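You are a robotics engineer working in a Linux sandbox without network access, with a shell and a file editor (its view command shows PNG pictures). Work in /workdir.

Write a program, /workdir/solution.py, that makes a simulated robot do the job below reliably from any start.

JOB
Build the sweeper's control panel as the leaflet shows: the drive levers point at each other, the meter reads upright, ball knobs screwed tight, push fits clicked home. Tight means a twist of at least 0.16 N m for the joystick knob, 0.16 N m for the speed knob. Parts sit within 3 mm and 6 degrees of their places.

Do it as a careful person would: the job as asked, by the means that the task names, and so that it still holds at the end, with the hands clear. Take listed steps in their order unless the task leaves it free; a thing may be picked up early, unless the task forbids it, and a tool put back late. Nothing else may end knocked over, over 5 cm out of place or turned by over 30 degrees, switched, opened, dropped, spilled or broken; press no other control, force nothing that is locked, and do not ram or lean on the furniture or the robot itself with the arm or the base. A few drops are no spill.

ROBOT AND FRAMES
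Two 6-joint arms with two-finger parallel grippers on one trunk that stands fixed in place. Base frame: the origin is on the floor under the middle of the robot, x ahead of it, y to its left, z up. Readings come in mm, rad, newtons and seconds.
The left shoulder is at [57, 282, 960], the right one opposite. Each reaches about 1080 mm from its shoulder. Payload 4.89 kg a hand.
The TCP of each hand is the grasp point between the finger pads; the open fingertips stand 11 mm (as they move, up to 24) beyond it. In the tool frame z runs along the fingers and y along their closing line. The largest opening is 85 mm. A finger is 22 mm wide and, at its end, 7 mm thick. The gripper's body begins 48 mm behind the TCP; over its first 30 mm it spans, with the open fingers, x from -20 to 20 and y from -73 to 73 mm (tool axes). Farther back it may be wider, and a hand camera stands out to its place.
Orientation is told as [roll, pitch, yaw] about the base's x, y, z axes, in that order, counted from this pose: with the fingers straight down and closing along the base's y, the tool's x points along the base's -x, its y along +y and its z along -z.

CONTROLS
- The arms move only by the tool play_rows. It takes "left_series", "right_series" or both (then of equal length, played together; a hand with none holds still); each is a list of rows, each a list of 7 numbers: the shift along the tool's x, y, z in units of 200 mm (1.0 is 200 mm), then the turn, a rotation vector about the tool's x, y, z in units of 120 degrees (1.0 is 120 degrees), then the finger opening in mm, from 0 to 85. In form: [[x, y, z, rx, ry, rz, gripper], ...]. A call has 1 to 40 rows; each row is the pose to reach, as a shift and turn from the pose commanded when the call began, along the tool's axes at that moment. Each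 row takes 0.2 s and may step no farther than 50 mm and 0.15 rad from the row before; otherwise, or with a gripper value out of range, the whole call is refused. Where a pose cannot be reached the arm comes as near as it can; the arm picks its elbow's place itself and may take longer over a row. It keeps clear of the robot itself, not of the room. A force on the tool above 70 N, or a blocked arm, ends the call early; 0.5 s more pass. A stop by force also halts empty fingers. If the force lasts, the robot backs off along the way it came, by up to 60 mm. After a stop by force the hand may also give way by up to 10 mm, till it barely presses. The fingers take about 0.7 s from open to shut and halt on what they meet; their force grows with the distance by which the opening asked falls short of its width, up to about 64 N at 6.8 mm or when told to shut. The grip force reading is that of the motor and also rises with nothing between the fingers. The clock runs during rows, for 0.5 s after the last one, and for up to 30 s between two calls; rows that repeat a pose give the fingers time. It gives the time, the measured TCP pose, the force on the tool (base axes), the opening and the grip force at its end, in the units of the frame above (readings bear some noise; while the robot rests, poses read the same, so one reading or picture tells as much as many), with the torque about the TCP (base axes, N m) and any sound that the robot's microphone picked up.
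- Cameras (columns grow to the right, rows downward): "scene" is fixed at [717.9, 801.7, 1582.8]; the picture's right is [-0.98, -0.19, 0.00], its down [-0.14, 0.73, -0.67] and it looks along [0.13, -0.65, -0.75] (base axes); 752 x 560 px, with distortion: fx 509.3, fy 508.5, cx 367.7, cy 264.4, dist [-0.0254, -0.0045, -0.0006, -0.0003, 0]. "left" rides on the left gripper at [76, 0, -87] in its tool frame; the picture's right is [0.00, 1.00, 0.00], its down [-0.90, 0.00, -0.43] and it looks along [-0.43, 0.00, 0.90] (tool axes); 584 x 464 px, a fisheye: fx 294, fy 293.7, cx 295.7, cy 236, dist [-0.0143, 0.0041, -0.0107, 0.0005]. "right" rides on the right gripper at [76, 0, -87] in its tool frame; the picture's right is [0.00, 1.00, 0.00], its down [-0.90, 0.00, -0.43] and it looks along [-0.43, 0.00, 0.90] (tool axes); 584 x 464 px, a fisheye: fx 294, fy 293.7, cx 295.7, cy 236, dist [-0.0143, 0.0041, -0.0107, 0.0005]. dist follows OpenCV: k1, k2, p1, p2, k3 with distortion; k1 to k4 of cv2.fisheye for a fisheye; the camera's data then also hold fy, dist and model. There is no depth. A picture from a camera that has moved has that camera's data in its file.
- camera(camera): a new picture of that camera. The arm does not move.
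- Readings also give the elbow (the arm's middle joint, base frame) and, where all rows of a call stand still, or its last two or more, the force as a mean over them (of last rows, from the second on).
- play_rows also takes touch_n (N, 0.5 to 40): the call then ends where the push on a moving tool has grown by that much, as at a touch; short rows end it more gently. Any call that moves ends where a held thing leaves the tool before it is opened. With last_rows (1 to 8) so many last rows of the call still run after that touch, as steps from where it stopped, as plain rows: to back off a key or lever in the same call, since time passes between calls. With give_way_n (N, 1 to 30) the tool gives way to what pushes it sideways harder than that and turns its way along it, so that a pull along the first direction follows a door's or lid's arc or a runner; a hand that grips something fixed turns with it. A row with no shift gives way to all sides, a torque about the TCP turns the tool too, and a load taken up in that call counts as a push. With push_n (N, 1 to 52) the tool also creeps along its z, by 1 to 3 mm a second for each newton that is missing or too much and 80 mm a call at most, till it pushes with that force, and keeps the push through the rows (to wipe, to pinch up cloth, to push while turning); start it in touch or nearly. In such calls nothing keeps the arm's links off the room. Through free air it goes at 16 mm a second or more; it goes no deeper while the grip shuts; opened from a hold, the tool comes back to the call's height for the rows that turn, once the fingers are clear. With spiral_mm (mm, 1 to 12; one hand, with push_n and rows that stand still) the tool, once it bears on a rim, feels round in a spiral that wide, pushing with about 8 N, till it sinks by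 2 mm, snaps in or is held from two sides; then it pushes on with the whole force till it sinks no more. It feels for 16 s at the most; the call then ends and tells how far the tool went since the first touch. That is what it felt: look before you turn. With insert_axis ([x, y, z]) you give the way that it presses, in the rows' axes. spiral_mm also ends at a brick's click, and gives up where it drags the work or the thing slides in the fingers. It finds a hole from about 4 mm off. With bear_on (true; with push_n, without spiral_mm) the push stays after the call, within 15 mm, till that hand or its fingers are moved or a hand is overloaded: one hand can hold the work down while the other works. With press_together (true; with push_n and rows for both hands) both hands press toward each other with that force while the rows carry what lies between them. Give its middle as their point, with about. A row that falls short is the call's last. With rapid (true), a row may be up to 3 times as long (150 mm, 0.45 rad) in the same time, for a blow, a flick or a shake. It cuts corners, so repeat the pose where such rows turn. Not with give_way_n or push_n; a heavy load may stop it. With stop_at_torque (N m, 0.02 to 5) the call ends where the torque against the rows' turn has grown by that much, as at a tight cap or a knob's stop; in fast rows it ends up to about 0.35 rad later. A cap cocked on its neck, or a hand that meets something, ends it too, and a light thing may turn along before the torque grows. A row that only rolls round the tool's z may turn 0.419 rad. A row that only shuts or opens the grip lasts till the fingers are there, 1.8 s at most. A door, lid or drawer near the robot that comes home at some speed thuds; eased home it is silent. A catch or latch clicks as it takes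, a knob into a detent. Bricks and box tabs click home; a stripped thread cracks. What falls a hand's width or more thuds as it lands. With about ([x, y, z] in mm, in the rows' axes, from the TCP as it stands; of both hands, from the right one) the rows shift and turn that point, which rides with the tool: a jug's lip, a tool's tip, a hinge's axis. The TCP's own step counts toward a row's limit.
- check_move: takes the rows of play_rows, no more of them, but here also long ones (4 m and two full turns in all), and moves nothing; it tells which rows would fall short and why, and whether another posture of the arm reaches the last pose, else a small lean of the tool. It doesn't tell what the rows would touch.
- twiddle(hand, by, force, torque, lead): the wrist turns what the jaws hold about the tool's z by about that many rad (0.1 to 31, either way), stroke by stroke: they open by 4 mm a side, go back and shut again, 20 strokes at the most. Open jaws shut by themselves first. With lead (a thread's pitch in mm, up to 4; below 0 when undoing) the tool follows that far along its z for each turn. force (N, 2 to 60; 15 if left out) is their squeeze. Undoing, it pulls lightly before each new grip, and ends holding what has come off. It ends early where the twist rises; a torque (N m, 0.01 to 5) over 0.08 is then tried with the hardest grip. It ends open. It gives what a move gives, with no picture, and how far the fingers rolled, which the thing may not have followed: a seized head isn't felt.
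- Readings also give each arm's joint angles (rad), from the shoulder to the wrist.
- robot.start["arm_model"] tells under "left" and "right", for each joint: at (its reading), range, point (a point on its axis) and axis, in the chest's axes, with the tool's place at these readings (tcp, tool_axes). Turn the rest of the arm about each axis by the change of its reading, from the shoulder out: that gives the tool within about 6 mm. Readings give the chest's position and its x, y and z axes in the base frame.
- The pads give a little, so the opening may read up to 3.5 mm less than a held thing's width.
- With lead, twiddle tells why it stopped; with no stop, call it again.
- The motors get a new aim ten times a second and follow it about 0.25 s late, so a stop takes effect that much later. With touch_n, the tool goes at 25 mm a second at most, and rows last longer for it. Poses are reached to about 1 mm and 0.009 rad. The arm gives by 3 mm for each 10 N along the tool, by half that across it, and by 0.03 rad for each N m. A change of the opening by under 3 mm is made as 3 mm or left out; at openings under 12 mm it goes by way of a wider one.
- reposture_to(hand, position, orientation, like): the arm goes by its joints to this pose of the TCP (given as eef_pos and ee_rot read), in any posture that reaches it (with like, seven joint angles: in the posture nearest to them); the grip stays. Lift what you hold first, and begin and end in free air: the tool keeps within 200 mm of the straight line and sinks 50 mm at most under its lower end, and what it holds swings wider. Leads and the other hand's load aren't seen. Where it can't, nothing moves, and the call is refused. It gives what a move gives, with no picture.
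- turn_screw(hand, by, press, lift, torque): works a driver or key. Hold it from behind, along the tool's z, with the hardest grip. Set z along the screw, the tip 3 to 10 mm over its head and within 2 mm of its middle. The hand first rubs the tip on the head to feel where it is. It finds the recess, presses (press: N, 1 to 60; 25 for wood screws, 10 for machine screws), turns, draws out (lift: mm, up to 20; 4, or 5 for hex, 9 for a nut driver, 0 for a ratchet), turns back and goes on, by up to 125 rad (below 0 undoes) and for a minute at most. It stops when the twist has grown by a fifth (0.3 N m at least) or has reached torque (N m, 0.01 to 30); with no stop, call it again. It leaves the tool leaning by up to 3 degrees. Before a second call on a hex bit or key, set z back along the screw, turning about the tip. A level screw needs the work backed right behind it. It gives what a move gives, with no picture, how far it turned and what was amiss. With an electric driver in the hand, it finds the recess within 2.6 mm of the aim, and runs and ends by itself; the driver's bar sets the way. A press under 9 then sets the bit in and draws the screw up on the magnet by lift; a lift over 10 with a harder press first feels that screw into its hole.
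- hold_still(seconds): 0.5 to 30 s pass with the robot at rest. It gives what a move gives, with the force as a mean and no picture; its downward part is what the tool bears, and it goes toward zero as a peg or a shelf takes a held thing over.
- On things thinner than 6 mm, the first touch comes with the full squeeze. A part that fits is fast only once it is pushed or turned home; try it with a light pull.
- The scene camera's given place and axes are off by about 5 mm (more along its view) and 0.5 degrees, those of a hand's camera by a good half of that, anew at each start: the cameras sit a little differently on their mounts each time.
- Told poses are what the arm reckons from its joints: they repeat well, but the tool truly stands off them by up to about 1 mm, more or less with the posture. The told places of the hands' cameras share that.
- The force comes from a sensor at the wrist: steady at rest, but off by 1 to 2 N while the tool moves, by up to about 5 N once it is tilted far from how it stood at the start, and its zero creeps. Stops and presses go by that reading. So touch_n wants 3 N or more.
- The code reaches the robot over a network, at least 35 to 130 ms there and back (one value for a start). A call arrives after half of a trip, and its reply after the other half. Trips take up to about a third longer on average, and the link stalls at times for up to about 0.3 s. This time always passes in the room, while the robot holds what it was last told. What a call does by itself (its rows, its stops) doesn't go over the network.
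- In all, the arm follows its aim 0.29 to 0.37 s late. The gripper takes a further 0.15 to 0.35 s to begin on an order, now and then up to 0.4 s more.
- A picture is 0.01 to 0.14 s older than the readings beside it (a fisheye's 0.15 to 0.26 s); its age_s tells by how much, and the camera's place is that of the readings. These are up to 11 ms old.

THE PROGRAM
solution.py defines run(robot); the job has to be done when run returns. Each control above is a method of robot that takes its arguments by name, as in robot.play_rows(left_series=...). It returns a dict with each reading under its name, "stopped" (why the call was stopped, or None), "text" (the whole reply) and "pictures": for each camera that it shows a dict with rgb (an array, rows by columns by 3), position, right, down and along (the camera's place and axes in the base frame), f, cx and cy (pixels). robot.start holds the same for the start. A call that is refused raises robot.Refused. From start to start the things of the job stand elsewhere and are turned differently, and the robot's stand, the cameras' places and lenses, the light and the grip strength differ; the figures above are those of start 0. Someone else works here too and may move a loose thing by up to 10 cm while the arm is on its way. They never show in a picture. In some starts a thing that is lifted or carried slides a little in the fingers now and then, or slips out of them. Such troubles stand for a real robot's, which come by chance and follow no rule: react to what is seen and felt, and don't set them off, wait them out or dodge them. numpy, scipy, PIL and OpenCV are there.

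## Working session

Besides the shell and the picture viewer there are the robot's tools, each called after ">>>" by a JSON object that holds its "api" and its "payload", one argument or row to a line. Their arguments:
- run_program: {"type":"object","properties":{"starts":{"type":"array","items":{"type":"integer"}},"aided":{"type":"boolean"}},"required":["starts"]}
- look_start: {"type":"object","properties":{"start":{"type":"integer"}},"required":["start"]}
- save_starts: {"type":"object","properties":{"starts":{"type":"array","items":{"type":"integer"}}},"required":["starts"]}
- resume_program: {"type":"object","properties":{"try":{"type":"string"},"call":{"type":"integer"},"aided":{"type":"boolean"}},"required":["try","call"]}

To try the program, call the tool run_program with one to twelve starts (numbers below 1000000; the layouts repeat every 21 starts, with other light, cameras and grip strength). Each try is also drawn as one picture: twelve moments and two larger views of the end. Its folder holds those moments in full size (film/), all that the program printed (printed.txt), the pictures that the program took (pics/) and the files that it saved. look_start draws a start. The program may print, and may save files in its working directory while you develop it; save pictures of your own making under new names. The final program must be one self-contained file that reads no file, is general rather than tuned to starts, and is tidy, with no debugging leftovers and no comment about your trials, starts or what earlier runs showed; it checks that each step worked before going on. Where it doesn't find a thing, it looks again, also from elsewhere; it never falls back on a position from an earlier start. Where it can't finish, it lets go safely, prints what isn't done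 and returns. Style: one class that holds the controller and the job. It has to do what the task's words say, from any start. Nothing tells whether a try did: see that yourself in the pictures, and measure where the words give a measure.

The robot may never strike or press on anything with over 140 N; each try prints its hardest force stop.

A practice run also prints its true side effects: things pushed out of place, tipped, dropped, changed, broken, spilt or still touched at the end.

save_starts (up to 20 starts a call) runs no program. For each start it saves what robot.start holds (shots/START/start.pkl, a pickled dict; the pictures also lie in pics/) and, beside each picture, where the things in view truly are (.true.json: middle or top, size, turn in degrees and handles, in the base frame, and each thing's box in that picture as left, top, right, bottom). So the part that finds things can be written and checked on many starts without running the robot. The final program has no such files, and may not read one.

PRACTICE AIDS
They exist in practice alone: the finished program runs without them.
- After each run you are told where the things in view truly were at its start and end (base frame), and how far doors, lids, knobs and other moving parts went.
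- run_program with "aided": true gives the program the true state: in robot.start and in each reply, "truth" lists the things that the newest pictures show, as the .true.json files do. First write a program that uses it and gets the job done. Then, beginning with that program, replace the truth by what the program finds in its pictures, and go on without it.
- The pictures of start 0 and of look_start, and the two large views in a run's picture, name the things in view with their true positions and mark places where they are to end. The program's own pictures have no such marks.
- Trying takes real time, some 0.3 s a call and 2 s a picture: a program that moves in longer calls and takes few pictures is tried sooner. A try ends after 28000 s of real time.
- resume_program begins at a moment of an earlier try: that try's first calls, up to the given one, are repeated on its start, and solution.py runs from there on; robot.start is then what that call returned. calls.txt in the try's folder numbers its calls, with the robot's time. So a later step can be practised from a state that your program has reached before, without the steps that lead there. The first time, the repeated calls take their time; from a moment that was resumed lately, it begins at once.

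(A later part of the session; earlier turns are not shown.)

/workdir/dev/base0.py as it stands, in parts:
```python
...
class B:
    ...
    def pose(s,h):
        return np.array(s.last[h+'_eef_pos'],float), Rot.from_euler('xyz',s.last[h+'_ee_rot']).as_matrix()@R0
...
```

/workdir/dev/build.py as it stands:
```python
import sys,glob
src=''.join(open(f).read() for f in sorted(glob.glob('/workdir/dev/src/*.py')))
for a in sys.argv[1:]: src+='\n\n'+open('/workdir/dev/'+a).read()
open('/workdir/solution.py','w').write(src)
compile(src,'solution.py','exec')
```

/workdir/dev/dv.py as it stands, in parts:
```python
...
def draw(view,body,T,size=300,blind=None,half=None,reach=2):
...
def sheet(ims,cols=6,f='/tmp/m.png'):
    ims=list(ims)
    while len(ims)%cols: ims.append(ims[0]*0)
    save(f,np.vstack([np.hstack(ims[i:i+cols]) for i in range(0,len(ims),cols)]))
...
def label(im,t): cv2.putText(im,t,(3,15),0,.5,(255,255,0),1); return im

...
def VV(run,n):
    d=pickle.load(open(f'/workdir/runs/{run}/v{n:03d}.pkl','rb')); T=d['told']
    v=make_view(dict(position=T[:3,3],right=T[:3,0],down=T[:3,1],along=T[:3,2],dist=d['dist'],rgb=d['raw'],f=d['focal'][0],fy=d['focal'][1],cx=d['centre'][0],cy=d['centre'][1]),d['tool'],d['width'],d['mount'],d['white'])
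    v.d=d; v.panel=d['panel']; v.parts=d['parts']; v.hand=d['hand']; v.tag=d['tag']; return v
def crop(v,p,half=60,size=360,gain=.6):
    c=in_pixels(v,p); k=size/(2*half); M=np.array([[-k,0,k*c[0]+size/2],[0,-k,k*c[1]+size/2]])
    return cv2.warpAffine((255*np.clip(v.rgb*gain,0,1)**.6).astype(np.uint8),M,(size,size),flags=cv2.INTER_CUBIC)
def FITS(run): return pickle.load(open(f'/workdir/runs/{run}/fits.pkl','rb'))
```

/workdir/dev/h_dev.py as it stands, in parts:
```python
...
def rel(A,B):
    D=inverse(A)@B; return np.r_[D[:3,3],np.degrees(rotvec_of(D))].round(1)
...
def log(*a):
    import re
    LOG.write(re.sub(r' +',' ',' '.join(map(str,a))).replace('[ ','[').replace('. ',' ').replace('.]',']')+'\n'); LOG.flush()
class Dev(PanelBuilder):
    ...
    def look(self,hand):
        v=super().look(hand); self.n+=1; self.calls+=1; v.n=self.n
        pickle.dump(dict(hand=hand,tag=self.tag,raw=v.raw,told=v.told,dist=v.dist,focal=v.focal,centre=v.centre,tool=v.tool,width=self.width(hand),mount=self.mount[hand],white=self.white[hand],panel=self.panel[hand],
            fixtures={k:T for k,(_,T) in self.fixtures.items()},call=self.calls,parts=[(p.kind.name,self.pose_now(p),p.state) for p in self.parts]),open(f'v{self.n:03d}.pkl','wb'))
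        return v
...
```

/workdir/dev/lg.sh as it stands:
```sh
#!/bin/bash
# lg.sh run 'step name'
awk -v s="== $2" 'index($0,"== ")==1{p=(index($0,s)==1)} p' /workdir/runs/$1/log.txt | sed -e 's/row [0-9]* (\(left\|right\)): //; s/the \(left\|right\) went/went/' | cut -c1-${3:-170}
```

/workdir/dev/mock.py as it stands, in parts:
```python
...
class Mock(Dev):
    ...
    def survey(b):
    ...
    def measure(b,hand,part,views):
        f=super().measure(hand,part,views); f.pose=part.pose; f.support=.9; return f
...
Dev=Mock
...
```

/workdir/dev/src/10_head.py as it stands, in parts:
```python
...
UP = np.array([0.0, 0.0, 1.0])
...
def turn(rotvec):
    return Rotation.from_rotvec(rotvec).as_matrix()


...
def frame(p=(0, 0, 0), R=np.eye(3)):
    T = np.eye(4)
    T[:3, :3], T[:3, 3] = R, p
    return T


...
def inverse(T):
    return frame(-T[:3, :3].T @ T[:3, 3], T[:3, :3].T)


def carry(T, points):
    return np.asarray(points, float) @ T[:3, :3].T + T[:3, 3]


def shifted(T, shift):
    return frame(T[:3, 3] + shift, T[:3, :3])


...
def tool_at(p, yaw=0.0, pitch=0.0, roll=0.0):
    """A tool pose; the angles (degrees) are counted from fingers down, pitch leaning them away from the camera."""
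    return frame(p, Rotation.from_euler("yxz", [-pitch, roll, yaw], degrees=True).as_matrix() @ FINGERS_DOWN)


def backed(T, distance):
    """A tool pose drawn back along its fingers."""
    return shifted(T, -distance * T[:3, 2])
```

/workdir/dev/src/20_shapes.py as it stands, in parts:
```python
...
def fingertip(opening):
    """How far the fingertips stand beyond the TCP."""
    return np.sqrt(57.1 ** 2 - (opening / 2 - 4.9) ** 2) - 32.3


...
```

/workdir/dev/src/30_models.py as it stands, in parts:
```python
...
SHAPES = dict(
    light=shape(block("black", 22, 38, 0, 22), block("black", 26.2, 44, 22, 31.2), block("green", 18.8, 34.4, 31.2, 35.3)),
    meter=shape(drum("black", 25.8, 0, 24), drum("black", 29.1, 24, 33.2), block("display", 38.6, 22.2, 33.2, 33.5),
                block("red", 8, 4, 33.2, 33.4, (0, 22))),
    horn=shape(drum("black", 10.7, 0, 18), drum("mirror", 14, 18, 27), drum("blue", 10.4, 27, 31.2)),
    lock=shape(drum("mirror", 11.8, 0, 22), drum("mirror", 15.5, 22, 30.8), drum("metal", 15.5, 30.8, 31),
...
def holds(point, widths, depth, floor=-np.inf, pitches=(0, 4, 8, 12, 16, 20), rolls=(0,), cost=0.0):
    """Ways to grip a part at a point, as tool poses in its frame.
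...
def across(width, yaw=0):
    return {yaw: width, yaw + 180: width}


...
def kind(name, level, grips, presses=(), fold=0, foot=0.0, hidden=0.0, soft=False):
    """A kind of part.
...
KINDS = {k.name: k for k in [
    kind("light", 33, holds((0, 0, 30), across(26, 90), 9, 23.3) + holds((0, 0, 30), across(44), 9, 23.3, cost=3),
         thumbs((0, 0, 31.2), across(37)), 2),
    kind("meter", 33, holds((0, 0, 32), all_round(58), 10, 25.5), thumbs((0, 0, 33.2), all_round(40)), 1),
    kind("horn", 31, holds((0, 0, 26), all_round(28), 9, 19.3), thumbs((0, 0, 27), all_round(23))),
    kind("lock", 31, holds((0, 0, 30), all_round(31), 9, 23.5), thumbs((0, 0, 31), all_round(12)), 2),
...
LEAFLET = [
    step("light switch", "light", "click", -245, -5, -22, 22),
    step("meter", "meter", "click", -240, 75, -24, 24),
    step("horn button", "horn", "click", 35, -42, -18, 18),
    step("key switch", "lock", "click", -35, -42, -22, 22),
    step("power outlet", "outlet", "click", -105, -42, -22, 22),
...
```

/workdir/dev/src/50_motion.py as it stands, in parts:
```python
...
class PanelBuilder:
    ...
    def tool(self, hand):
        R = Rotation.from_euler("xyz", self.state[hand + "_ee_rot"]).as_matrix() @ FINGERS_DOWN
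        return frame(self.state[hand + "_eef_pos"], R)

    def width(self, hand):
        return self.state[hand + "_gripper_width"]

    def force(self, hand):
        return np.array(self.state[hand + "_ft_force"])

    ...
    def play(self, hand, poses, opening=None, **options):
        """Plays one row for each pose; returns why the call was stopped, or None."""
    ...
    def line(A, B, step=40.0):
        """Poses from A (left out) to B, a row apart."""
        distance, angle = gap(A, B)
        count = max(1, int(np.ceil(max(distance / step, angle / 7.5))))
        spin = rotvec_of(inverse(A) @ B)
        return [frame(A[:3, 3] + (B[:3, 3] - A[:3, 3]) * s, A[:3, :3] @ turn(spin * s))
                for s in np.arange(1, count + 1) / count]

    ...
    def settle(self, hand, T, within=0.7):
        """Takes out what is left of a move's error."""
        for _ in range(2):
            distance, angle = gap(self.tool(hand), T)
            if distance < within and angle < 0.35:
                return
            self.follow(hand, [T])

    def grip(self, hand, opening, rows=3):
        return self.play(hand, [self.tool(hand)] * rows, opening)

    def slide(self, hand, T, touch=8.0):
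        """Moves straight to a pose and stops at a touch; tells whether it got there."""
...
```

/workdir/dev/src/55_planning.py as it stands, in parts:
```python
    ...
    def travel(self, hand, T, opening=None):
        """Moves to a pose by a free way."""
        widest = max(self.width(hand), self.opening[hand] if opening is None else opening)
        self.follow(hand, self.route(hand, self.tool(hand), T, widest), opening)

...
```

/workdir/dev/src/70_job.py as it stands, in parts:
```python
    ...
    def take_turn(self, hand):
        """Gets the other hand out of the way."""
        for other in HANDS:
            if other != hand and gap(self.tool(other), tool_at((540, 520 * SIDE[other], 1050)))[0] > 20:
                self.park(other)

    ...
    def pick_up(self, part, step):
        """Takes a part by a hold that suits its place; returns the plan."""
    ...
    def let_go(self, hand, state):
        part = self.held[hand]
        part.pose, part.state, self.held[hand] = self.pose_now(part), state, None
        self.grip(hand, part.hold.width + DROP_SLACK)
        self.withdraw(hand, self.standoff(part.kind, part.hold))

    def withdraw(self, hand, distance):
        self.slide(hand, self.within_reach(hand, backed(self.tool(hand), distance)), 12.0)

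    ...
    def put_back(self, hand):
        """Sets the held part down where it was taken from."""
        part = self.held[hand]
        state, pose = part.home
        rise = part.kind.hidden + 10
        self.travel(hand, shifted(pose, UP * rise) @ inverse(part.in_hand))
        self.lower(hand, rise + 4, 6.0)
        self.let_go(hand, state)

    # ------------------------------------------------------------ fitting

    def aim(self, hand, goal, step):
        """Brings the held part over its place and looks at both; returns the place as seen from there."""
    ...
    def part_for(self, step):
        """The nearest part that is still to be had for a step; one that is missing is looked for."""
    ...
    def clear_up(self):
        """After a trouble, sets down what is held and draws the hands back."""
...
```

```bash
cd /workdir/dev; cat > t17.py <<'E'
from dv import *
ims=[]
for run,n in (('014_start37',25),('013_start37',43),('013_start38',None),('014_start37',34),('014_start42',30),('014_start42',34)):
    F=FITS(run)
    if n is None: n=[f[2] for f in F if f[0]=='inhand' and f[1]=='boot'][0]
    f=[f for f in F if f[2]==n][0]; v=VV(run,n)
    ims.append(label(crop(v,carry(f[3],SHAPES[f[1]].middle),75,420,1.6),f'{run} {f[0]} {f[1]}'))
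sheet(ims,3)
E
python t17.py
```

```text
(no output)
```

View /tmp/m.png

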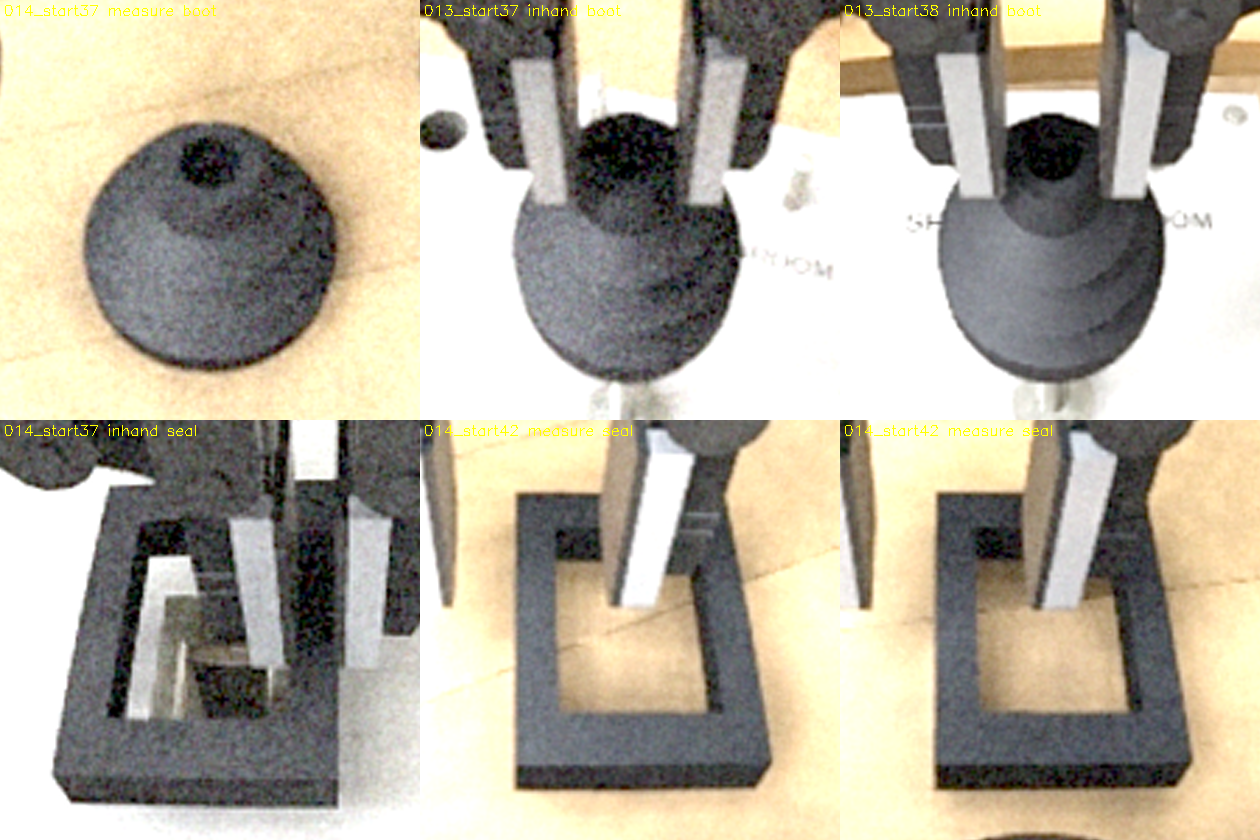

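```bash
cd /workdir; for r in 38 39 40 41 42 43 44 45 46 47 48; do echo "-- $r"; dev/lg.sh 013_start$r 'joystick boot' 135 | grep -v '^==' | grep -v measure | cut -c1-135; done; grep -n -B2 -A2 'force' runs/013_start39/calls.txt | head -30; head -c 600 runs/013_start39/calls.txt
```

```text
-- 38
 inhand v42 d=[0.1 0.1 0 -0 -0 0 ] n81 s 0.37 w 16.0 tilt 0
 [186 396s] play touch=5 [0.5 0.2 51.4 -0 -0.2 0.2] F [0.6 0.4 0.5] w 14.4 g 0.1 the held thing left the tool
 TROUBLE it slipped out of the fingers
 TROUBLE it is not to be found
-- 39
 [185 411s] play [793.6 -555.2 810.7] F [-0.3 0.1 0.8] w 15.4 g 0.3 the force on the tool passed its limit at 70 N (the readings are fr
 TROUBLE the fingers closed to 15 mm on it
 TROUBLE the fingers closed to 15 mm on it
 inhand v41 d=[0.1 -0.3 -0 0.1 -0.1 0 ] n86 s 0.37 w 16.6 tilt 0
 [209 453s] play touch=5 [-0 0.4 64.2 0.1 -0.1 0.1] F [0.2 0.5 -0.4] w 15.4 g 0.0 touch
 TROUBLE it slipped out of the fingers
-- 40
 inhand v38 d=[-0.2 -1.1 -0.1 -0.4 0.1 -0 ] n77 s 0.27 w 18.4 tilt 1
 [177 392s] play touch=5 [-0.4 0.3 66.1 -0.2 0.1 0.3] F [0.5 -0.2 -0.5] w 22.8 g 34.4 touch
 [178 393s] play touch=9 [-0.4 0.9 57.9 0.3 0.1 0.3] F [3.1 1.6 -0.8] w 18.8 g 19.2 touch
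 [179 394s] play touch=9 [-0.3 0.3 58 0.1 0.1 0.3] F [0 -0.1 0 ] w 13.1 g 0.0 touch
 TROUBLE it slipped out of the fingers
 TROUBLE it is not to be found
-- 41
 inhand v38 d=[-0.1 -0.1 -0.1 0.1 -0 -0 ] n85 s 0.32 w 16.8 tilt 0
 [165 338s] play touch=5 [0.6 1.2 64.2 0.3 -0.3 -0.1] F [0.3 -0.7 0.1] w 14.4 g 0.0 touch
 TROUBLE it slipped out of the fingers
 TROUBLE it is not to be found
-- 42
 inhand v38 d=[-0.3 -0.7 -0.1 -0.2 0.1 0 ] n84 s 0.32 w 16.8 tilt 0
 [172 375s] play touch=5 [-0.1 0.9 63.7 0.3 -0 -0.1] F [0 0.5 -0.7] w 18.8 g 15.5 touch
 [173 378s] play touch=9 [0.5 1.9 1 0.6 -0.1 -0.1] F [0 0.5 0.8] w 18.8 g 16.5 touch
 [174 380s] play touch=8 [0.7 2.2 0.9 0.7 -0.1 -0.1] F [0.2 0.1 1.2] w 18.8 g 17.1 touch
 after v39 d=[-0.1 0.2 1.5 0.2 -0 0 ] n61 s 0.91 
-- 43
 [190 414s] play [814.6 -551.6 810.3] F [-1.9 0.2 4.4] w 16.1 g 4.8 the force on the tool passed its limit at 70 N (the readings are fr
 inhand v43 d=[-0.2 -0.2 -0.1 0.2 -0 -0 ] n84 s 0.39 w 16.1 tilt 0
 [195 428s] play touch=5 [0.4 0.3 27 0.4 -0.2 -0.1] F [-1.1 -0.2 0.3] w 13.5 g 0.2 the held thing left the tool
 TROUBLE it slipped out of the fingers
 TROUBLE it is not to be found
-- 44
 inhand v46 d=[-0.1 -0.5 -0.1 0 -0 -0 ] n79 s 0.27 w 18.4 tilt 0
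 [203 426s] play touch=5 [0.1 0.6 77.1 0.2 -0.2 -0.3] F [0.2 -1.5 -0.8] w 18.4 g 16.7 touch
 [204 428s] play touch=9 [-0 0.7 64 0.5 -0 -0.3] F [-0.2 -0.4 1.1] w 22.8 g 34.3 touch
 [205 429s] play touch=9 [0.1 1.5 46.6 0.4 -0.1 -0.3] F [1.2 0.7 -1.7] w 21.1 g 34.5 touch
 [206 432s] play touch=9 [-0 1.2 2.7 0.3 -0.1 -0.3] F [0.7 -0.1 0.1] w 20.8 g 25.7 touch
 [207 434s] play touch=8 [-0 1.2 2.7 0.3 -0.1 -0.3] F [-0.3 -1 0.8] w 20.8 g 25.3 touch
 after v47 d=[0.4 -0 0.3 0.1 -0.2 0 ] n61 s 0.90 
-- 45
 inhand v39 d=[-0.1 -0.3 -0.1 -0 -0 0 ] n84 s 0.31 w 17.1 tilt 0
 [176 386s] play touch=5 [0 0 64.8 0.2 0.1 0.1] F [-0.7 -0.1 -0.1] w 14.1 g 0.0 touch
 TROUBLE it slipped out of the fingers
 TROUBLE it is not to be found
-- 46
 inhand v38 d=[0.1 0.1 0 -0 0 -0 ] n83 s 0.23 w 18.4 tilt 0
 [170 355s] play touch=5 [-0.5 0.5 69.4 0 0.1 -0 ] F [0.1 -0.4 -0.2] w 13.9 g 0.0 touch
 TROUBLE it slipped out of the fingers
 TROUBLE it is not to be found
-- 47
 inhand v39 d=[0.1 0.6 0.1 0.3 -0.1 0 ] n85 s 0.39 w 16.8 tilt 0
 [171 355s] play touch=5 [0.2 0.1 64 0.1 -0.2 0.3] F [0.5 -0.2 0.4] w 15.1 g 0.0 touch
 TROUBLE it slipped out of the fingers
 TROUBLE it is not to be found
-- 48
 inhand v38 d=[-0.1 -0.4 -0.1 0 -0 -0 ] n85 s 0.31 w 16.8 tilt 0
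 [180 388s] play touch=5 [-0.1 0.8 64.7 0.1 -0.1 0.1] F [1.6 0.5 -0.6] w 19.2 g 19.2 touch
 [181 392s] play touch=9 [0.2 1.6 2.4 0.1 -0.2 0.1] F [0.6 1.7 0.7] w 17.6 g 17.3 touch
 [182 393s] play touch=8 [0.4 1.7 2.4 0.1 -0.2 0.1] F [0.3 1.6 1.5] w 17.6 g 16.3 touch
 after v39 d=[0.4 0.1 1.3 0.2 -0.1 -0 ] n70 s 0.89 
1 2.8 s play_rows
2 5.4 s play_rows
3 5.5 s camera
4 9.8 s play_rows
5 10.0 s camera
6 15.3 s play_rows
7 17.3 s play_rows
8 17.4 s camera
9 21.3 s play_rows
10 21.4 s camera
11 25.1 s play_rows
12 25.3 s camera
13 27.3 s play_rows
14 27.4 s camera
15 31.1 s play_rows
16 31.2 s camera
17 33.8 s play_rows
18 37.7 s play_rows
19 37.8 s camera
20 42.0 s play_rows
21 42.3 s camera
22 47.6 s play_rows
23 49.6 s play_rows
24 49.7 s camera
25 53.4 s play_rows
26 53.5 s camera
27 56.3 s play_rows
28 56.5 s camera
29 58.9 s play_rows
30 59.1 s camera
31 63.1 s play_rows
32 63.2 s camera
33 65.3 s play_
```

```bash
cd /workdir/dev
cat > h_exp5.py <<'E'
def run(robot):
    b=Dev(robot); out=[]
    b.survey()
    hand='right'; part=[p for p in b.parts if p.kind.name=='boot'][0]
    def look_at(hand,part,T,w):
        b.travel(hand,backed(T(part.pose),50),w); fit=b.measure(hand,part,[b.look(hand)])
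        if fit.support<0.4: return False
        part.pose=fit.pose; b.settle(hand,backed(T(part.pose),50),1.2); return True
    for z,w,cmd in ((1.5,54,44),(1.5,54,38),(1.5,54,30),(12,45,38),(12,45,30),(21,35,28),(21,35,20),(30.5,21,12)):
        T=lambda P: backed(tool_at(P[:3,3]+UP*z),fingertip(w))
        if not look_at(hand,part,T,70): out.append('lost'); break
        b.grip(hand,w+14); b.slide(hand,T(part.pose)); s1=b.grip(hand,cmd,6); a=(b.width(hand),b.state[hand+'_grip_force'],b.force(hand)[2])
        s2=b.play(hand,b.line(b.tool(hand),shifted(b.tool(hand),UP*12),3)+[shifted(b.tool(hand),UP*12)]*10); c=(b.width(hand),b.state[hand+'_grip_force']); b.look(hand)
        out.append(f'z{z} c{cmd}: {a[0]:.0f}/{a[1]:.0f}/F{a[2]:.0f} {(s1 or "")[:14]} -> {c[0]:.0f}/{c[1]:.0f} {(s2 or "")[:14]} v{b.n}')
        b.slide(hand,T(part.pose),4); b.grip(hand,70); b.withdraw(hand,50)
    print('; '.join(out)); out=[]
    hand='left'; b.take_turn(hand); part=min([p for p in b.parts if p.kind.name=='seal'],key=lambda p:p.pose[1,3]); st=LEAFLET[9]
    for floor in (5,5,5,5,2,2,2,2):
        b.tag=f'seal {floor}'; log('==',b.tag)
        KINDS['seal'].holds=[hold for x in (-17.2, 17.2) for hold in holds((x, 0, 9), across(7.3, 90), 9, floor, (0,))]
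        try:
            part=b.part_for(st); plan=b.pick_up(part,st); h=plan.hand; z0=b.tool(h)[2,3]
            b.aim(h,plan.goal,st); d=b.fits[-1]; out.append(f'{floor}:'+str(rel(d[4],d[3])[:3])); b.put_back(h)
        except Trouble as e:
            out.append(f'{floor}:<{e}> {b.tool(hand)[:3,3].round()}'); b.clear_up()
    print('; '.join(out))
E
python build.py h_dev.py h_exp5.py && python mock.py 16 2>&1 | cut -c1-300 | tail
```

```text
z1.5 c44: 44/0/F0  -> 44/0  v2; z1.5 c38: 38/0/F0  -> 38/0  v4; z1.5 c30: 30/0/F0  -> 30/0  v6; z12 c38: 38/0/F0  -> 38/0  v8; z12 c30: 30/0/F0  -> 30/0  v10; z21 c28: 28/0/F0  -> 28/0  v12; z21 c20: 20/0/F0  -> 20/0  v14; z30.5 c12: 12/0/F0  -> 12/0  v16
5:[ 0.4 -1.1  0.1]; 5:[ 0.4 -1.1  0.1]; 5:<no hold suits it> [780. 351. 791.]; 5:<no hold suits it> [780. 351. 821.]; 2:<no hold suits it> [780. 351. 851.]; 2:<no hold suits it> [780. 351. 881.]; 2:<no hold suits it> [780. 351. 911.]; 2:<no hold suits it> [780. 351. 941.]
16 sim 196 cpu 2
```

```bash
cd /workdir/dev; cat > ed.py <<'E'
def sub(f,a,b):
    f='/workdir/dev/'+f; s=open(f).read(); assert s.count(a)==1,(f,a,s.count(a)); open(f,'w').write(s.replace(a,b))
E
python - <<'E'
from ed import sub
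sub('src/70_job.py','''        self.let_go(hand, state)

    # ---''','''        self.let_go(hand, state)
        part.pose = pose

    # ---''')
E
python build.py h_dev.py h_exp5.py && python mock.py 16 2>&1 | cut -c1-300 | tail -2
```

```text
5:[ 0.4 -1.1  0.1]; 5:[ 0.4 -1.1  0.1]; 5:[ 0.4 -1.1  0.1]; 5:[ 0.4 -1.1  0.1]; 2:[ 0.2 -2.  -0. ]; 2:[ 0.2 -2.  -0. ]; 2:[ 0.2 -2.  -0. ]; 2:[ 0.2 -2.  -0. ]
16 sim 312 cpu 6
```

>>> {"api": "run_program", "payload": {
  "starts": [42,37]
}}

```text
start 42: the program ran to its end; ended at 231 s after 120 calls; force stops 0; side effects: none; picture: runs/015_start42/film.png
truly, at the start (base frame, mm): control panel middle [834.0, 6.0, 819.0], turned -87.0 degrees; drive lever middle [877.0, 469.0, 835.0], turned -85.0 degrees; lever seal middle [762.0, 515.0, 755.0], turned -98.0 degrees; drive lever middle [937.0, 474.0, 835.0], turned -85.0 degrees; lever seal middle [763.0, 425.0, 755.0], turned -114.0 degrees; joystick boot middle [794.0, -563.0, 769.0], turned -81.0 degrees; grab bar middle [1116.0, -186.0, 822.0], turned -86.0 degrees; grab bar middle [1046.0, -191.0, 822.0], turned -86.0 degrees; hand rest middle [998.0, 469.0, 812.0], turned -85.0 degrees; battery meter middle [682.0, 465.0, 767.0], turned -88.0 degrees; light switch middle [652.0, 336.0, 768.0], turned -116.0 degrees; horn button middle [646.0, -353.0, 766.0], turned -73.0 degrees; key switch middle [647.0, -415.0, 766.0], turned -86.0 degrees; ignition key middle [678.0, -514.0, 775.0], turned -70.0 degrees; power outlet middle [814.0, -365.0, 765.0], turned -91.0 degrees; outlet cover middle [798.0, -433.0, 760.0], turned -66.0 degrees
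truly, at the end (base frame, mm): control panel middle [834.0, 6.0, 819.0], turned -87.0 degrees; drive lever middle [877.0, 469.0, 835.0], turned -85.0 degrees; lever seal middle [762.0, 515.0, 755.0], turned -98.0 degrees; drive lever middle [937.0, 474.0, 835.0], turned -85.0 degrees; lever seal middle [763.0, 425.0, 755.0], turned -114.0 degrees; joystick boot middle [794.0, -566.0, 769.0], turned -89.0 degrees; grab bar middle [1116.0, -186.0, 822.0], turned -86.0 degrees; grab bar middle [1046.0, -191.0, 822.0], turned -86.0 degrees; hand rest middle [998.0, 469.0, 812.0], turned -85.0 degrees; battery meter middle [682.0, 465.0, 767.0], turned -88.0 degrees; light switch middle [652.0, 336.0, 768.0], turned -116.0 degrees; horn button middle [646.0, -353.0, 766.0], turned -73.0 degrees; key switch middle [647.0, -415.0, 766.0], turned -86.0 degrees; ignition key middle [678.0, -514.0, 775.0], turned -70.0 degrees; power outlet middle [814.0, -365.0, 765.0], turned -91.0 degrees; outlet cover middle [798.0, -433.0, 760.0], turned -66.0 degrees
z1.5 c44: 46/5/F3  -> 46/5  v17; z1.5 c38: 41/12/F2  -> 41/12  v19; z1.5 c30: 37/28/F2  -> 37/28  v21; z12 c38: 40/5/F-0  -> 40/5  v23; z12 c30: 34/16/F0  -> 34/16  v25; z21 c28: 31/9/F1  -> 30/7  v27; z21 c20: 26/28/F-0  -> 26/28  v29; z30.5 c12: 12/0/F2 stopped in row -> 12/0  v31
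5:<no hold suits it> [ 540.  520. 1050.]; 5:<no hold suits it> [ 540.  520. 1050.]; 5:<no hold suits it> [ 540.  520. 1050.]; 5:<no hold suits it> [ 540.  520. 1050.]; 2:<no hold suits it> [ 540.  520. 1050.]; 2:<no hold suits it> [ 540.  520. 1050.]; 2:<no hold suits it> [ 540.  520. 1050.]; 2:<no hold suits it> [ 540.  520. 1050.]

start 37: the program ran to its end; ended at 457 s after 220 calls; force stops 0; side effects: none; picture: runs/015_start37/film.png
truly, at the start (base frame, mm): control panel middle [791.0, 2.0, 819.0], turned -91.0 degrees; drive lever middle [880.0, 441.0, 835.0], turned -82.0 degrees; lever seal middle [790.0, 480.0, 755.0], turned -86.0 degrees; drive lever middle [940.0, 449.0, 835.0], turned -82.0 degrees; lever seal middle [778.0, 334.0, 755.0], turned -96.0 degrees; joystick boot middle [835.0, -537.0, 769.0], turned -96.0 degrees; grab bar middle [1114.0, -225.0, 822.0], turned -112.0 degrees; grab bar middle [1049.0, -199.0, 822.0], turned -112.0 degrees; hand rest middle [1000.0, 447.0, 812.0], turned -82.0 degrees; battery meter middle [709.0, 514.0, 767.0], turned -81.0 degrees; light switch middle [718.0, 398.0, 768.0], turned -100.0 degrees; horn button middle [685.0, -351.0, 766.0], turned -100.0 degrees; key switch middle [707.0, -430.0, 766.0], turned -99.0 degrees; ignition key middle [699.0, -511.0, 775.0], turned -75.0 degrees; power outlet middle [772.0, -360.0, 765.0], turned -112.0 degrees; outlet cover middle [779.0, -452.0, 760.0], turned -122.0 degrees
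truly, at the end (base frame, mm): control panel middle [791.0, 2.0, 819.0], turned -91.0 degrees; drive lever middle [880.0, 441.0, 835.0], turned -82.0 degrees; lever seal middle [790.0, 480.0, 755.0], turned -86.0 degrees; drive lever middle [940.0, 449.0, 835.0], turned -82.0 degrees; lever seal middle [779.0, 336.0, 755.0], turned -93.0 degrees; joystick boot middle [834.0, -533.0, 769.0], turned -90.0 degrees; grab bar middle [1114.0, -225.0, 822.0], turned -112.0 degrees; grab bar middle [1049.0, -199.0, 822.0], turned -112.0 degrees; hand rest middle [1000.0, 447.0, 812.0], turned -82.0 degrees; battery meter middle [709.0, 514.0, 767.0], turned -81.0 degrees; light switch middle [718.0, 398.0, 768.0], turned -100.0 degrees; horn button middle [685.0, -351.0, 766.0], turned -100.0 degrees; key switch middle [707.0, -430.0, 766.0], turned -99.0 degrees; ignition key middle [699.0, -511.0, 775.0], turned -75.0 degrees; power outlet middle [772.0, -360.0, 765.0], turned -112.0 degrees; outlet cover middle [779.0, -452.0, 760.0], turned -122.0 degrees
z1.5 c44: 46/8/F3  -> 46/6  v17; z1.5 c38: 41/16/F4  -> 41/16  v19; z1.5 c30: 36/44/F3  -> 36/44  v21; z12 c38: 40/6/F-0  -> 40/7  v23; z12 c30: 34/21/F3  -> 34/21  v25; z21 c28: 30/12/F-0  -> 30/12  v27; z21 c20: 27/34/F0  -> 27/34  v29; z30.5 c12: 15/16/F8  -> 15/16  v31
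5:[-0.5 -0.8  0.6]; 5:[-0.3 -0.6  0.8]; 5:[-0.4 -0.8  0.6]; 5:[-0.2 -0.   0.7]; 2:[-0.5 -1.1  0.6]; 2:[-0.2 -0.6  0.8]; 2:[-0.2 -0.8  0.5]; 2:[-0.5 -1.1  0.7]
```

```bash
cd /workdir; for r in runs/013_start*; do awk -v r=${r: -2} '/^==/{t=$2" "$3} /inhand/&&/SLID/{print r, t, $0}' $r/log.txt; done | grep -v 'joystick knob' | cut -c1-110
```

```text
37 ignition key  inhand v37 d=[3.6 0 -0.4 0 -3.9 0 ] n7 s 0.87 w 8.0 tilt 0 SLID
38 ignition key  inhand v36 d=[2.5 -0 -0.4 -0 -2.8 -0 ] n6 s 0.98 w 8.0 tilt 0 SLID
38 left seal  inhand v47 d=[-0.1 3.2 -4.3 6.8 -0.1 -0.5] n197 s 0.82 w 39.1 tilt 0 SLID
39 ignition key  inhand v33 d=[-2 -0 -0.8 -0 2.5 0 ] n9 s 0.75 w 8.0 tilt 0 SLID
39 right seal  inhand v49 d=[0.6 2.6 -4.4 6.9 -0 0.2] n201 s 0.79 w 38.7 tilt 0 SLID
39 right seal  inhand v51 d=[0.5 1.3 -3.3 7.1 -0 0.2] n200 s 0.77 w 38.7 tilt 1 SLID
39 right seal  inhand v53 d=[0.6 1.3 -2.2 6.7 -0.1 0.4] n204 s 0.78 w 39.0 tilt 0 SLID
40 ignition key  inhand v32 d=[-2.5 -0 -0.4 -0 2.7 0 ] n7 s 0.92 w 8.0 tilt 0 SLID
40 brake handle  inhand v55 d=[7.3 -0.4 1.7 -0.1 -9.7 -0.6] n46 s 0.83 w 18.1 tilt 25 SLID
41 left seal  inhand v43 d=[0.7 1.7 -3.4 5.5 0 0.1] n215 s 0.78 w 39.6 tilt 0 SLID
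42 ignition key  inhand v32 d=[2.2 -0 0 -0 -2 -0 ] n7 s 0.91 w 8.0 tilt 0 SLID
43 horn button  inhand v23 d=[0.1 -8.7 6.6 -4.1 -0.1 0 ] n69 s 0.65 w 28.3 tilt 0 SLID
43 ignition key  inhand v37 d=[-2.5 0 -0.4 0 2.8 -0 ] n6 s 0.90 w 8.1 tilt 0 SLID
44 ignition key  inhand v40 d=[-2.5 -0 -0.3 -0 2.7 -0 ] n6 s 0.97 w 7.9 tilt 1 SLID
44 right seal  inhand v52 d=[-0.7 2.1 -3.1 -2.4 0 0.2] n200 s 0.75 w 39.6 tilt 8 SLID
44 right seal  inhand v53 d=[0.2 0.1 2.5 -17.6 -0.1 0 ] n157 s 0.86 w 39.6 tilt 10 SLID
44 brake handle  inhand v62 d=[6.3 -0 3.5 0 -8.2 -0 ] n43 s 0.89 w 18.0 tilt 30 SLID
44 broom knob  inhand v65 d=[0.5 0.4 -1 -2 0.5 -0 ] n48 s 0.96 w 31.9 tilt 5 SLID
45 left seal  inhand v44 d=[0.7 2.4 -4.1 6.6 0 0.1] n217 s 0.79 w 39.1 tilt 0 SLID
45 right seal  inhand v47 d=[0.7 2.5 -4.6 6.7 -0.1 0.1] n217 s 0.76 w 38.8 tilt 0 SLID
46 right seal  inhand v46 d=[0.2 2.3 -4 6.5 0 0.2] n204 s 0.81 w 39.3 tilt 0 SLID
47 ignition key  inhand v33 d=[-1.4 -0 -0.5 0 1.7 0 ] n8 s 0.82 w 7.9 tilt 0 SLID
47 left seal  inhand v44 d=[0.9 2.1 -3.8 6.5 -0.1 -0 ] n211 s 0.78 w 39.1 tilt 0 SLID
48 ignition key  inhand v32 d=[3.3 0 -0.6 0 -3.7 -0.1] n8 s 0.91 w 8.0 tilt 0 SLID
```

```bash
cd /workdir/dev; ./lg.sh 013_start43 'horn' 140; ./lg.sh 013_start40 'brake' 140 | head -6; cat > t17.py <<'E'
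from dv import *
ims=[]
for run,n in (('013_start43',23),('013_start42',23),('013_start40',55),('013_start44',62),('013_start37',37),('013_start37',36),('013_start37',57),('013_start44',53)):
    F=FITS(run); f=[f for f in F if f[2]==n][0]; v=VV(run,n)
    ims.append(label(draw(v,SHAPES[f[1]],f[4],320,half=70),f'{run} {f[0]} {f[1]}'))
sheet(ims,4)
E
python t17.py
```

```text
== horn button 76 154
 measure v22 d=[0.3 0.2 0 0 0 0 ] n42 s 0.66 a 1.00 
 inhand v23 d=[0.1 -8.7 6.6 -4.1 -0.1 0 ] n69 s 0.65 w 28.3 tilt 0 SLID
 [88 179s] play touch=5 [0 0.3 23.8 0 0.1 0.1] F [-0.9 0 1.3] w 28.3 g 57.2 touch
 [89 180s] play touch=9 [0 0.3 23.8 0 0.1 0.1] F [-0.7 -0.3 0.7] w 28.3 g 56.9 touch
 [90 193s] play push_=10 spira=4 [0.9 -7.3 7.3 -0.6 0 -0.5] F [-0.6 -0.3 1.6] w 28.3 g 57.0 went: [-6.3, -2.5, -16.7] | sank
 [91 194s] play touch=8 [0.8 -7.2 7.3 -0.6 0 -0.5] F [-0.8 0 1.4] w 28.3 g 57.2 touch
 push 33
 push 50
 after v24 d=[0.4 0.3 1 -0.2 0.1 0 ] n42 s 0.92 
 thumb
 [99 213s] play touch=4 [778.1 -3.3 824.1] F [-0.3 -0.5 2.2] w 23.1 g 0.2 touch
 push 40
 push 56
 [101 220s] play [778.1 -3.5 823.5] F [-0.4 -0.2 0.4] w 21.3 g 0.2 heard: snap
== brake handle 255 890
 measure v54 d=[0.6 -0.2 0 0 0 -0.1] n68 s 0.63 a 0.99 
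 inhand v55 d=[7.3 -0.4 1.7 -0.1 -9.7 -0.6] n46 s 0.83 w 18.1 tilt 25 SLID
 panel d=[0.3 -1.5 0 ] yaw -0.1 n153 s 0.91
 [267 918s] play touch=5 [-0.5 0.3 24.7 -0 0.4 -0 ] F [-0.5 0.7 0 ] w 18.1 g 39.1 touch
 [268 919s] play touch=9 [-0.5 0.3 24.7 -0 0.4 -0 ] F [0.1 1.1 0.3] w 18.1 g 39.0 touch
```

View /tmp/m.png

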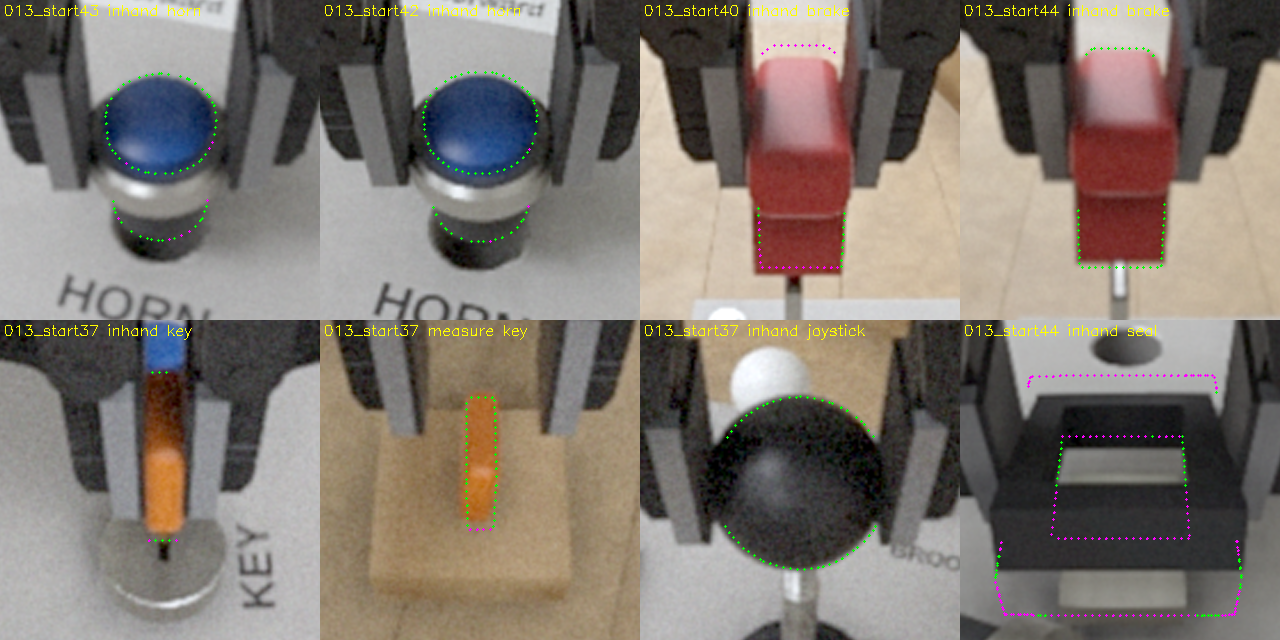

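```bash
cd /workdir; cat > dev/t18.py <<'E'
import re,glob,sys,numpy as np
np.set_printoptions(precision=1,suppress=True,linewidth=200)
for name in sys.argv[2:]:
  print('##',name)
  for f in sorted(glob.glob(f'runs/{sys.argv[1]}_start*/log.txt')):
    for blk in open(f).read().split('== ')[1:]:
        if name not in blk.split('\n')[0]: continue
        ih=re.findall(r'inhand v(\d+) d=\[(.*?)\] n(\d+) s (\S+).*?tilt (\d+)',blk)
        t=re.findall(r'touch=8 \[(.*?)\] F \[(.*?)\]',blk); t=[x for x in t if len(x[0].split())==6]
        first=re.findall(r'touch=5 \[(.*?)\]',blk)
        if ih and t: print(f[14:16],blk[:5],'v'+ih[0][0],'t'+ih[0][4],'n'+ih[0][2],ih[0][3],'fit',np.array(ih[0][1].split(),float),'seat',np.array(t[-1][0].split(),float),'z1',first[0].split()[2],'sp',blk.count('spira'),'x',len(ih))
E
python dev/t18.py 013 'grab bar' 'hand rest' 'drive lever' | sed 's/  */ /g; s/\[ /[/g; s/\. / /g'
```

```text
## grab bar
37 back v75 t25 n181 0.69 fit [0.5 4 -0.3 2.2 -0.5 -0.4] seat [2 2.4 0.8 0.1 0.1 -0.9] z1 26.9 sp 2 x 1
37 front v78 t45 n210 0.53 fit [-0.2 -5 -0.2 -2.4 -0.4 -0.5] seat [-1.3 -4 0.3 -1.6 0.5 0.4] z1 26.5 sp 1 x 1
38 back v74 t15 n145 0.86 fit [1.2 1.2 0.5 0.5 -0.7 -0.3] seat [0.5 -0.1 0.8 0.1 -0.3 0.1] z1 23 sp 0 x 1
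38 front v77 t36 n214 0.78 fit [-1.2 -0.5 0.6 -0.2 -0.1 -0.3] seat [-0.3 -0.2 0.7 0.2 -0.2 0.2] z1 1.2 sp 0 x 1
39 back v76 t25 n217 0.76 fit [-0.6 0 1 -0.2 0.2 0.2] seat [0.2 0.8 1.1 0.7 -0.1 0 ] z1 1.6 sp 0 x 1
39 front v79 t50 n241 0.64 fit [-1.1 -7.2 1.5 -3.2 0.9 0.9] seat [-1.9 -5.2 1.7 -1.1 1.5 1.9] z1 27.6 sp 3 x 2
40 back v70 t25 n193 0.68 fit [0.3 2.9 -0.4 1.7 -0.4 -0.2] seat [-0.7 -0.1 -0.5 0.3 0.2 0.3] z1 24.2 sp 0 x 1
40 front v73 t50 n264 0.61 fit [-0.5 -0.7 -0.1 0 0.3 0.3] seat [-0.3 0.3 0.8 0.8 0.2 0.2] z1 2 sp 0 x 1
41 back v70 t19 n187 0.77 fit [-0.8 0.5 0.6 0.3 0.3 0.1] seat [-0.5 0.8 1.5 0.7 -0 -0 ] z1 1.6 sp 0 x 1
41 front v73 t45 n220 0.81 fit [-3.3 -7.4 -0 -3.8 0.9 0.6] seat [-0.7 -6.5 1.6 -1 -0.5 -0.4] z1 29.6 sp 1 x 1
42 back v68 t25 n190 0.72 fit [-0.8 1.2 0.3 1 0 0.1] seat [0 0.5 1.2 0.4 -0 0.1] z1 1.6 sp 0 x 1
42 front v71 t50 n231 0.63 fit [0.3 -2.9 -0.6 -1.4 -0.4 -0.3] seat [-0.4 1 2.6 1.6 -0.1 0.1] z1 4.8 sp 0 x 1
43 back v75 t25 n187 0.73 fit [-0.3 0 -0.1 0.4 -0.2 -0 ] seat [0.3 0 0.7 0.2 0.1 0.1] z1 0.8 sp 0 x 1
43 front v78 t55 n229 0.63 fit [0.2 -0.9 -0.6 -0.3 -0.3 -0.2] seat [0 0.4 0.4 1 -0.1 0.1] z1 1.5 sp 0 x 1
44 back v77 t25 n183 0.68 fit [0.7 1.8 0 0.9 -0.4 -0.1] seat [-0.6 1 0.8 0.5 0.1 0 ] z1 23.8 sp 0 x 1
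44 front v80 t45 n207 0.75 fit [-0.4 0.4 0.2 0.3 -0.4 -0.5] seat [-0.2 0.1 0.8 0.7 -0.4 -0.2] z1 20.6 sp 0 x 1
45 back v71 t15 n161 0.80 fit [0.5 2.1 -0.5 1.1 -0.3 -0.3] seat [1.7 0.7 0.8 0.6 -0.6 -0 ] z1 19.8 sp 0 x 1
45 front v74 t30 n198 0.82 fit [-0.2 0.5 0.4 0.5 -0.2 -0.2] seat [0.8 -0.4 1.7 0.2 -0.1 0.1] z1 2.6 sp 0 x 1
46 back v70 t25 n201 0.75 fit [5.9 1 -1.9 -0.4 -2.8 -1.4] seat [-0.7 0.6 2.2 0.6 0.4 0.1] z1 3 sp 0 x 1
46 front v73 t50 n205 0.82 fit [0 -0.4 0.7 -0.2 -0.4 -0.2] seat [-0.7 0.6 1.8 0.7 -0.1 -0.3] z1 3 sp 0 x 1
47 back v71 t20 n176 0.79 fit [0.4 1.4 -0.5 0.9 -0.4 -0 ] seat [0.3 -0.7 0.9 -0 -0 0.2] z1 21 sp 0 x 1
47 front v74 t45 n207 0.82 fit [-1.9 -3.2 0.6 -1.3 0.1 0.1] seat [-2.1 -2.1 0.5 -0 -0 -0.4] z1 26.9 sp 1 x 1
48 back v68 t15 n159 0.87 fit [-1.1 0.1 0.4 0.2 0.2 -0 ] seat [0 -0.1 0.8 0.3 -0.5 -0.1] z1 1.1 sp 0 x 1
48 front v71 t35 n228 0.82 fit [-2.4 -4.5 0.5 -2.1 0.2 0.1] seat [-3 -4.2 0.9 -1.1 0.5 0.1] z1 27.7 sp 1 x 1
## hand rest
37 hand v72 t10 n159 0.83 fit [-2 -1.5 0.8 -1.5 1.3 -0.3] seat [0.2 0.2 1 0.2 0.4 0 ] z1 24.1 sp 0 x 1
38 hand v71 t10 n155 0.82 fit [-0.4 -0.9 0.7 -0.3 0.6 -0.2] seat [-0.7 0.4 2.1 0.1 0 -0.2] z1 2.1 sp 0 x 1
39 hand v73 t15 n161 0.74 fit [-0.7 -1.4 0.2 -0.2 0.5 0.4] seat [0.2 0.3 1.7 0.3 0 -0.4] z1 1.7 sp 0 x 1
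40 hand v67 t10 n163 0.80 fit [-1.4 -0.6 0.6 -0.4 0.6 0.1] seat [-0.6 0.3 1.6 0.1 0.1 0.1] z1 1.6 sp 0 x 1
41 hand v67 t15 n172 0.68 fit [-1.7 -2.3 -1.2 -1.3 0.8 -0.1] seat [-0.5 0.2 3.8 0.2 0.4 0.2] z1 26 sp 0 x 1
42 hand v65 t15 n165 0.81 fit [-1.7 -2.2 0.7 -1.4 0.8 -0.1] seat [-0.4 -0.1 1.9 0 0.1 -0.1] z1 25.4 sp 0 x 1
43 hand v72 t10 n165 0.79 fit [-1.2 -1.4 0.4 -1.4 0.6 0.1] seat [-0.9 0.3 1.9 0.2 0.3 -0.2] z1 1.9 sp 0 x 1
44 hand v74 t20 n179 0.68 fit [-1.7 -2.3 0.4 -1.1 0.5 0.3] seat [-0.2 0.2 1.6 -0.1 -0.2 0.2] z1 26.8 sp 0 x 1
45 hand v68 t15 n163 0.75 fit [-0.3 0.3 -0 -0.4 0.1 -0.4] seat [-0.8 -0.3 1.9 0.2 0.5 0.2] z1 2 sp 0 x 1
46 hand v67 t20 n176 0.62 fit [-1.4 -2.8 0.3 -0.9 0.5 0.3] seat [0.5 -0.5 1.4 -0.3 -0.4 0.1] z1 1.6 sp 0 x 1
48 hand v65 t15 n162 0.77 fit [-1.4 -2.9 1.2 -1.7 0.8 0.2] seat [-1.3 -3.8 2.9 -1.6 0.9 0.1] z1 28.8 sp 1 x 1
## drive lever
37 right v66 t0 n226 0.87 fit [-2 -0.3 0.8 0.5 0.4 -0.1] seat [-1.3 0.9 0.1 0.3 0.4 -0 ] z1 33.1 sp 0 x 1
37 left v69 t0 n67 0.68 fit [2.8 0.8 0.1 0.1 -1.4 2.3] seat [0.8 -0.2 -0.7 0.1 -0.8 -0.8] z1 32.5 sp 1 x 1
38 right v65 t5 n223 0.82 fit [-1.1 1.6 1.3 0.5 0.9 0.2] seat [-0.3 -0.1 0.1 0.1 0 -0.2] z1 0.1 sp 0 x 1
38 left v68 t0 n66 0.66 fit [0.7 -0.7 0.1 -0.1 -0.3 -1 ] seat [-0.9 -0.1 -0.6 -0.1 0.1 -0.2] z1 -0.6 sp 0 x 1
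39 right v67 t10 n227 0.86 fit [-3 0.7 0.5 0 0.9 0.2] seat [0.8 0.1 -0.1 -0.1 0 -0.1] z1 -0.2 sp 0 x 1
39 left v70 t30 n104 0.52 fit [1.2 -1.2 0.7 -0.8 -0.3 0.9] seat [0.3 0.6 -0.3 0.1 -0 0.1] z1 -0.3 sp 0 x 1
40 right v61 t15 n58 0.71 fit [-1.5 -0.8 0.1 -0.3 0.8 -0.7] seat [-0.2 0.1 -0.7 -0.2 -0.5 0 ] z1 13.4 sp 1 x 1
40 left v64 t0 n74 0.53 fit [-2 0.5 -0.1 0.1 0.8 0.9] seat [5.1 -0.4 3.8 -1.4 -3.1 0.9] z1 33.5 sp 2 x 1
41 right v61 t5 n215 0.88 fit [-4.2 -0 0.8 -0.2 0.5 0.1] seat [-0.5 -0.6 0.2 -0 0.3 0.3] z1 0.2 sp 0 x 1
41 left v64 t0 n222 0.87 fit [-1.1 -0 0.5 0.1 -0.2 -0.1] seat [-0.4 -0 -0.5 -0.1 -0.1 0.1] z1 -0.5 sp 0 x 1
42 right v59 t15 n63 0.70 fit [-2.7 0.4 0.4 0.1 1.2 -0.5] seat [-4.4 2 -0.3 0.5 0.8 -0.2] z1 34.4 sp 1 x 1
42 left v62 t0 n82 0.57 fit [-0.9 0.4 0.1 0 0.3 0.7] seat [-1.5 0.2 -0.6 -0 0.6 0.4] z1 31.8 sp 0 x 1
43 right v66 t5 n226 0.83 fit [-1.3 -0.4 1.1 0.3 0.6 -0.1] seat [-0.2 -0.1 0.3 -0 0.1 0.2] z1 0.3 sp 0 x 1
43 left v69 t0 n214 0.94 fit [-0.7 0.2 0.5 -0.3 -0.3 -0.1] seat [-0.1 0.4 -0.5 -0 -0.2 -0.1] z1 -0.5 sp 0 x 1
44 right v68 t14 n53 0.62 fit [-3.3 0.1 0.5 0 1.2 0.9] seat [-1.7 -1.4 -0.5 -0.2 -0.3 0.9] z1 45.4 sp 1 x 1
44 left v71 t30 n105 0.57 fit [1.4 -0.7 0.6 -0.5 -0.6 1 ] seat [-0 0.8 -0.6 0.4 0 0.1] z1 -0.5 sp 0 x 1
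45 right v62 t5 n225 0.83 fit [-1.1 -0.7 0.4 0.3 0.1 -0.1] seat [0.4 0.5 -0.6 0.1 -0.2 0.1] z1 -0.6 sp 0 x 1
45 left v65 t0 n219 0.94 fit [-0.7 0.3 0.6 -0.3 -0.3 -0 ] seat [-0.2 0.2 -0.2 0 0.3 -0.1] z1 -0.2 sp 0 x 1
46 right v61 t0 n211 0.83 fit [-6.4 0.3 0.6 -0.3 2.5 0.3] seat [0.3 -1 -0.7 0.1 -0.3 0 ] z1 -0.7 sp 0 x 1
46 left v64 t30 n104 0.59 fit [1.3 -1.2 0.6 -0.7 -0.3 0.5] seat [0.7 0.9 -0.5 0.4 -0.1 0.2] z1 -0.5 sp 0 x 1
47 right v62 t5 n225 0.83 fit [-2.3 -0.1 0.6 0.1 0.3 0.2] seat [0.5 -0.2 0 -0.1 0.1 0 ] z1 0 sp 0 x 1
47 left v65 t5 n223 0.91 fit [0.7 -0.1 0.6 0.1 -0.1 -0 ] seat [-1 0.4 -0.1 0.9 1.1 -0.2] z1 32.8 sp 1 x 1
48 right v59 t0 n224 0.90 fit [-0.7 -0.2 0.8 0.2 0.2 0 ] seat [-1.2 -0.5 -0.4 -0.1 0.3 -0 ] z1 -0.3 sp 0 x 1
48 left v62 t15 n60 0.70 fit [-2.6 0.6 0.4 0.2 1 0.1] seat [-0.6 0.7 -0.5 1.5 -1.3 0.2] z1 32.6 sp 1 x 1
```

```bash
cd /workdir/dev; cat > t17.py <<'E'
from dv import *
def relT(r): return frame(r[:3],turn(np.radians(r[3:])))
ims=[]
for run,n,r in (('013_start41',73,[-0.7,-6.5,1.6,-1,-0.5,-0.4]),('013_start48',71,[-3,-4.2,0.9,-1.1,.5,.1]),('013_start48',65,[-1.3,-3.8,2.9,-1.6,0.9,0.1]),('013_start42',59,[-4.4,2,-.3,.5,.8,-.2]),('013_start41',61,[-.5,-.6,.2,0,.3,.3]),('013_start44',71,[0,.8,-.6,.4,0,.1])):
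    F=FITS(run); f=[f for f in F if f[2]==n][0]; v=VV(run,n); T=f[3]@inverse(relT(np.array(r,float)))
    ims.append(label(draw(v,SHAPES[f[1]],T,500),f'{run} {f[0]} {f[1]}'))
sheet(ims,3)
E
python t17.py
```

```text
(no output)
```

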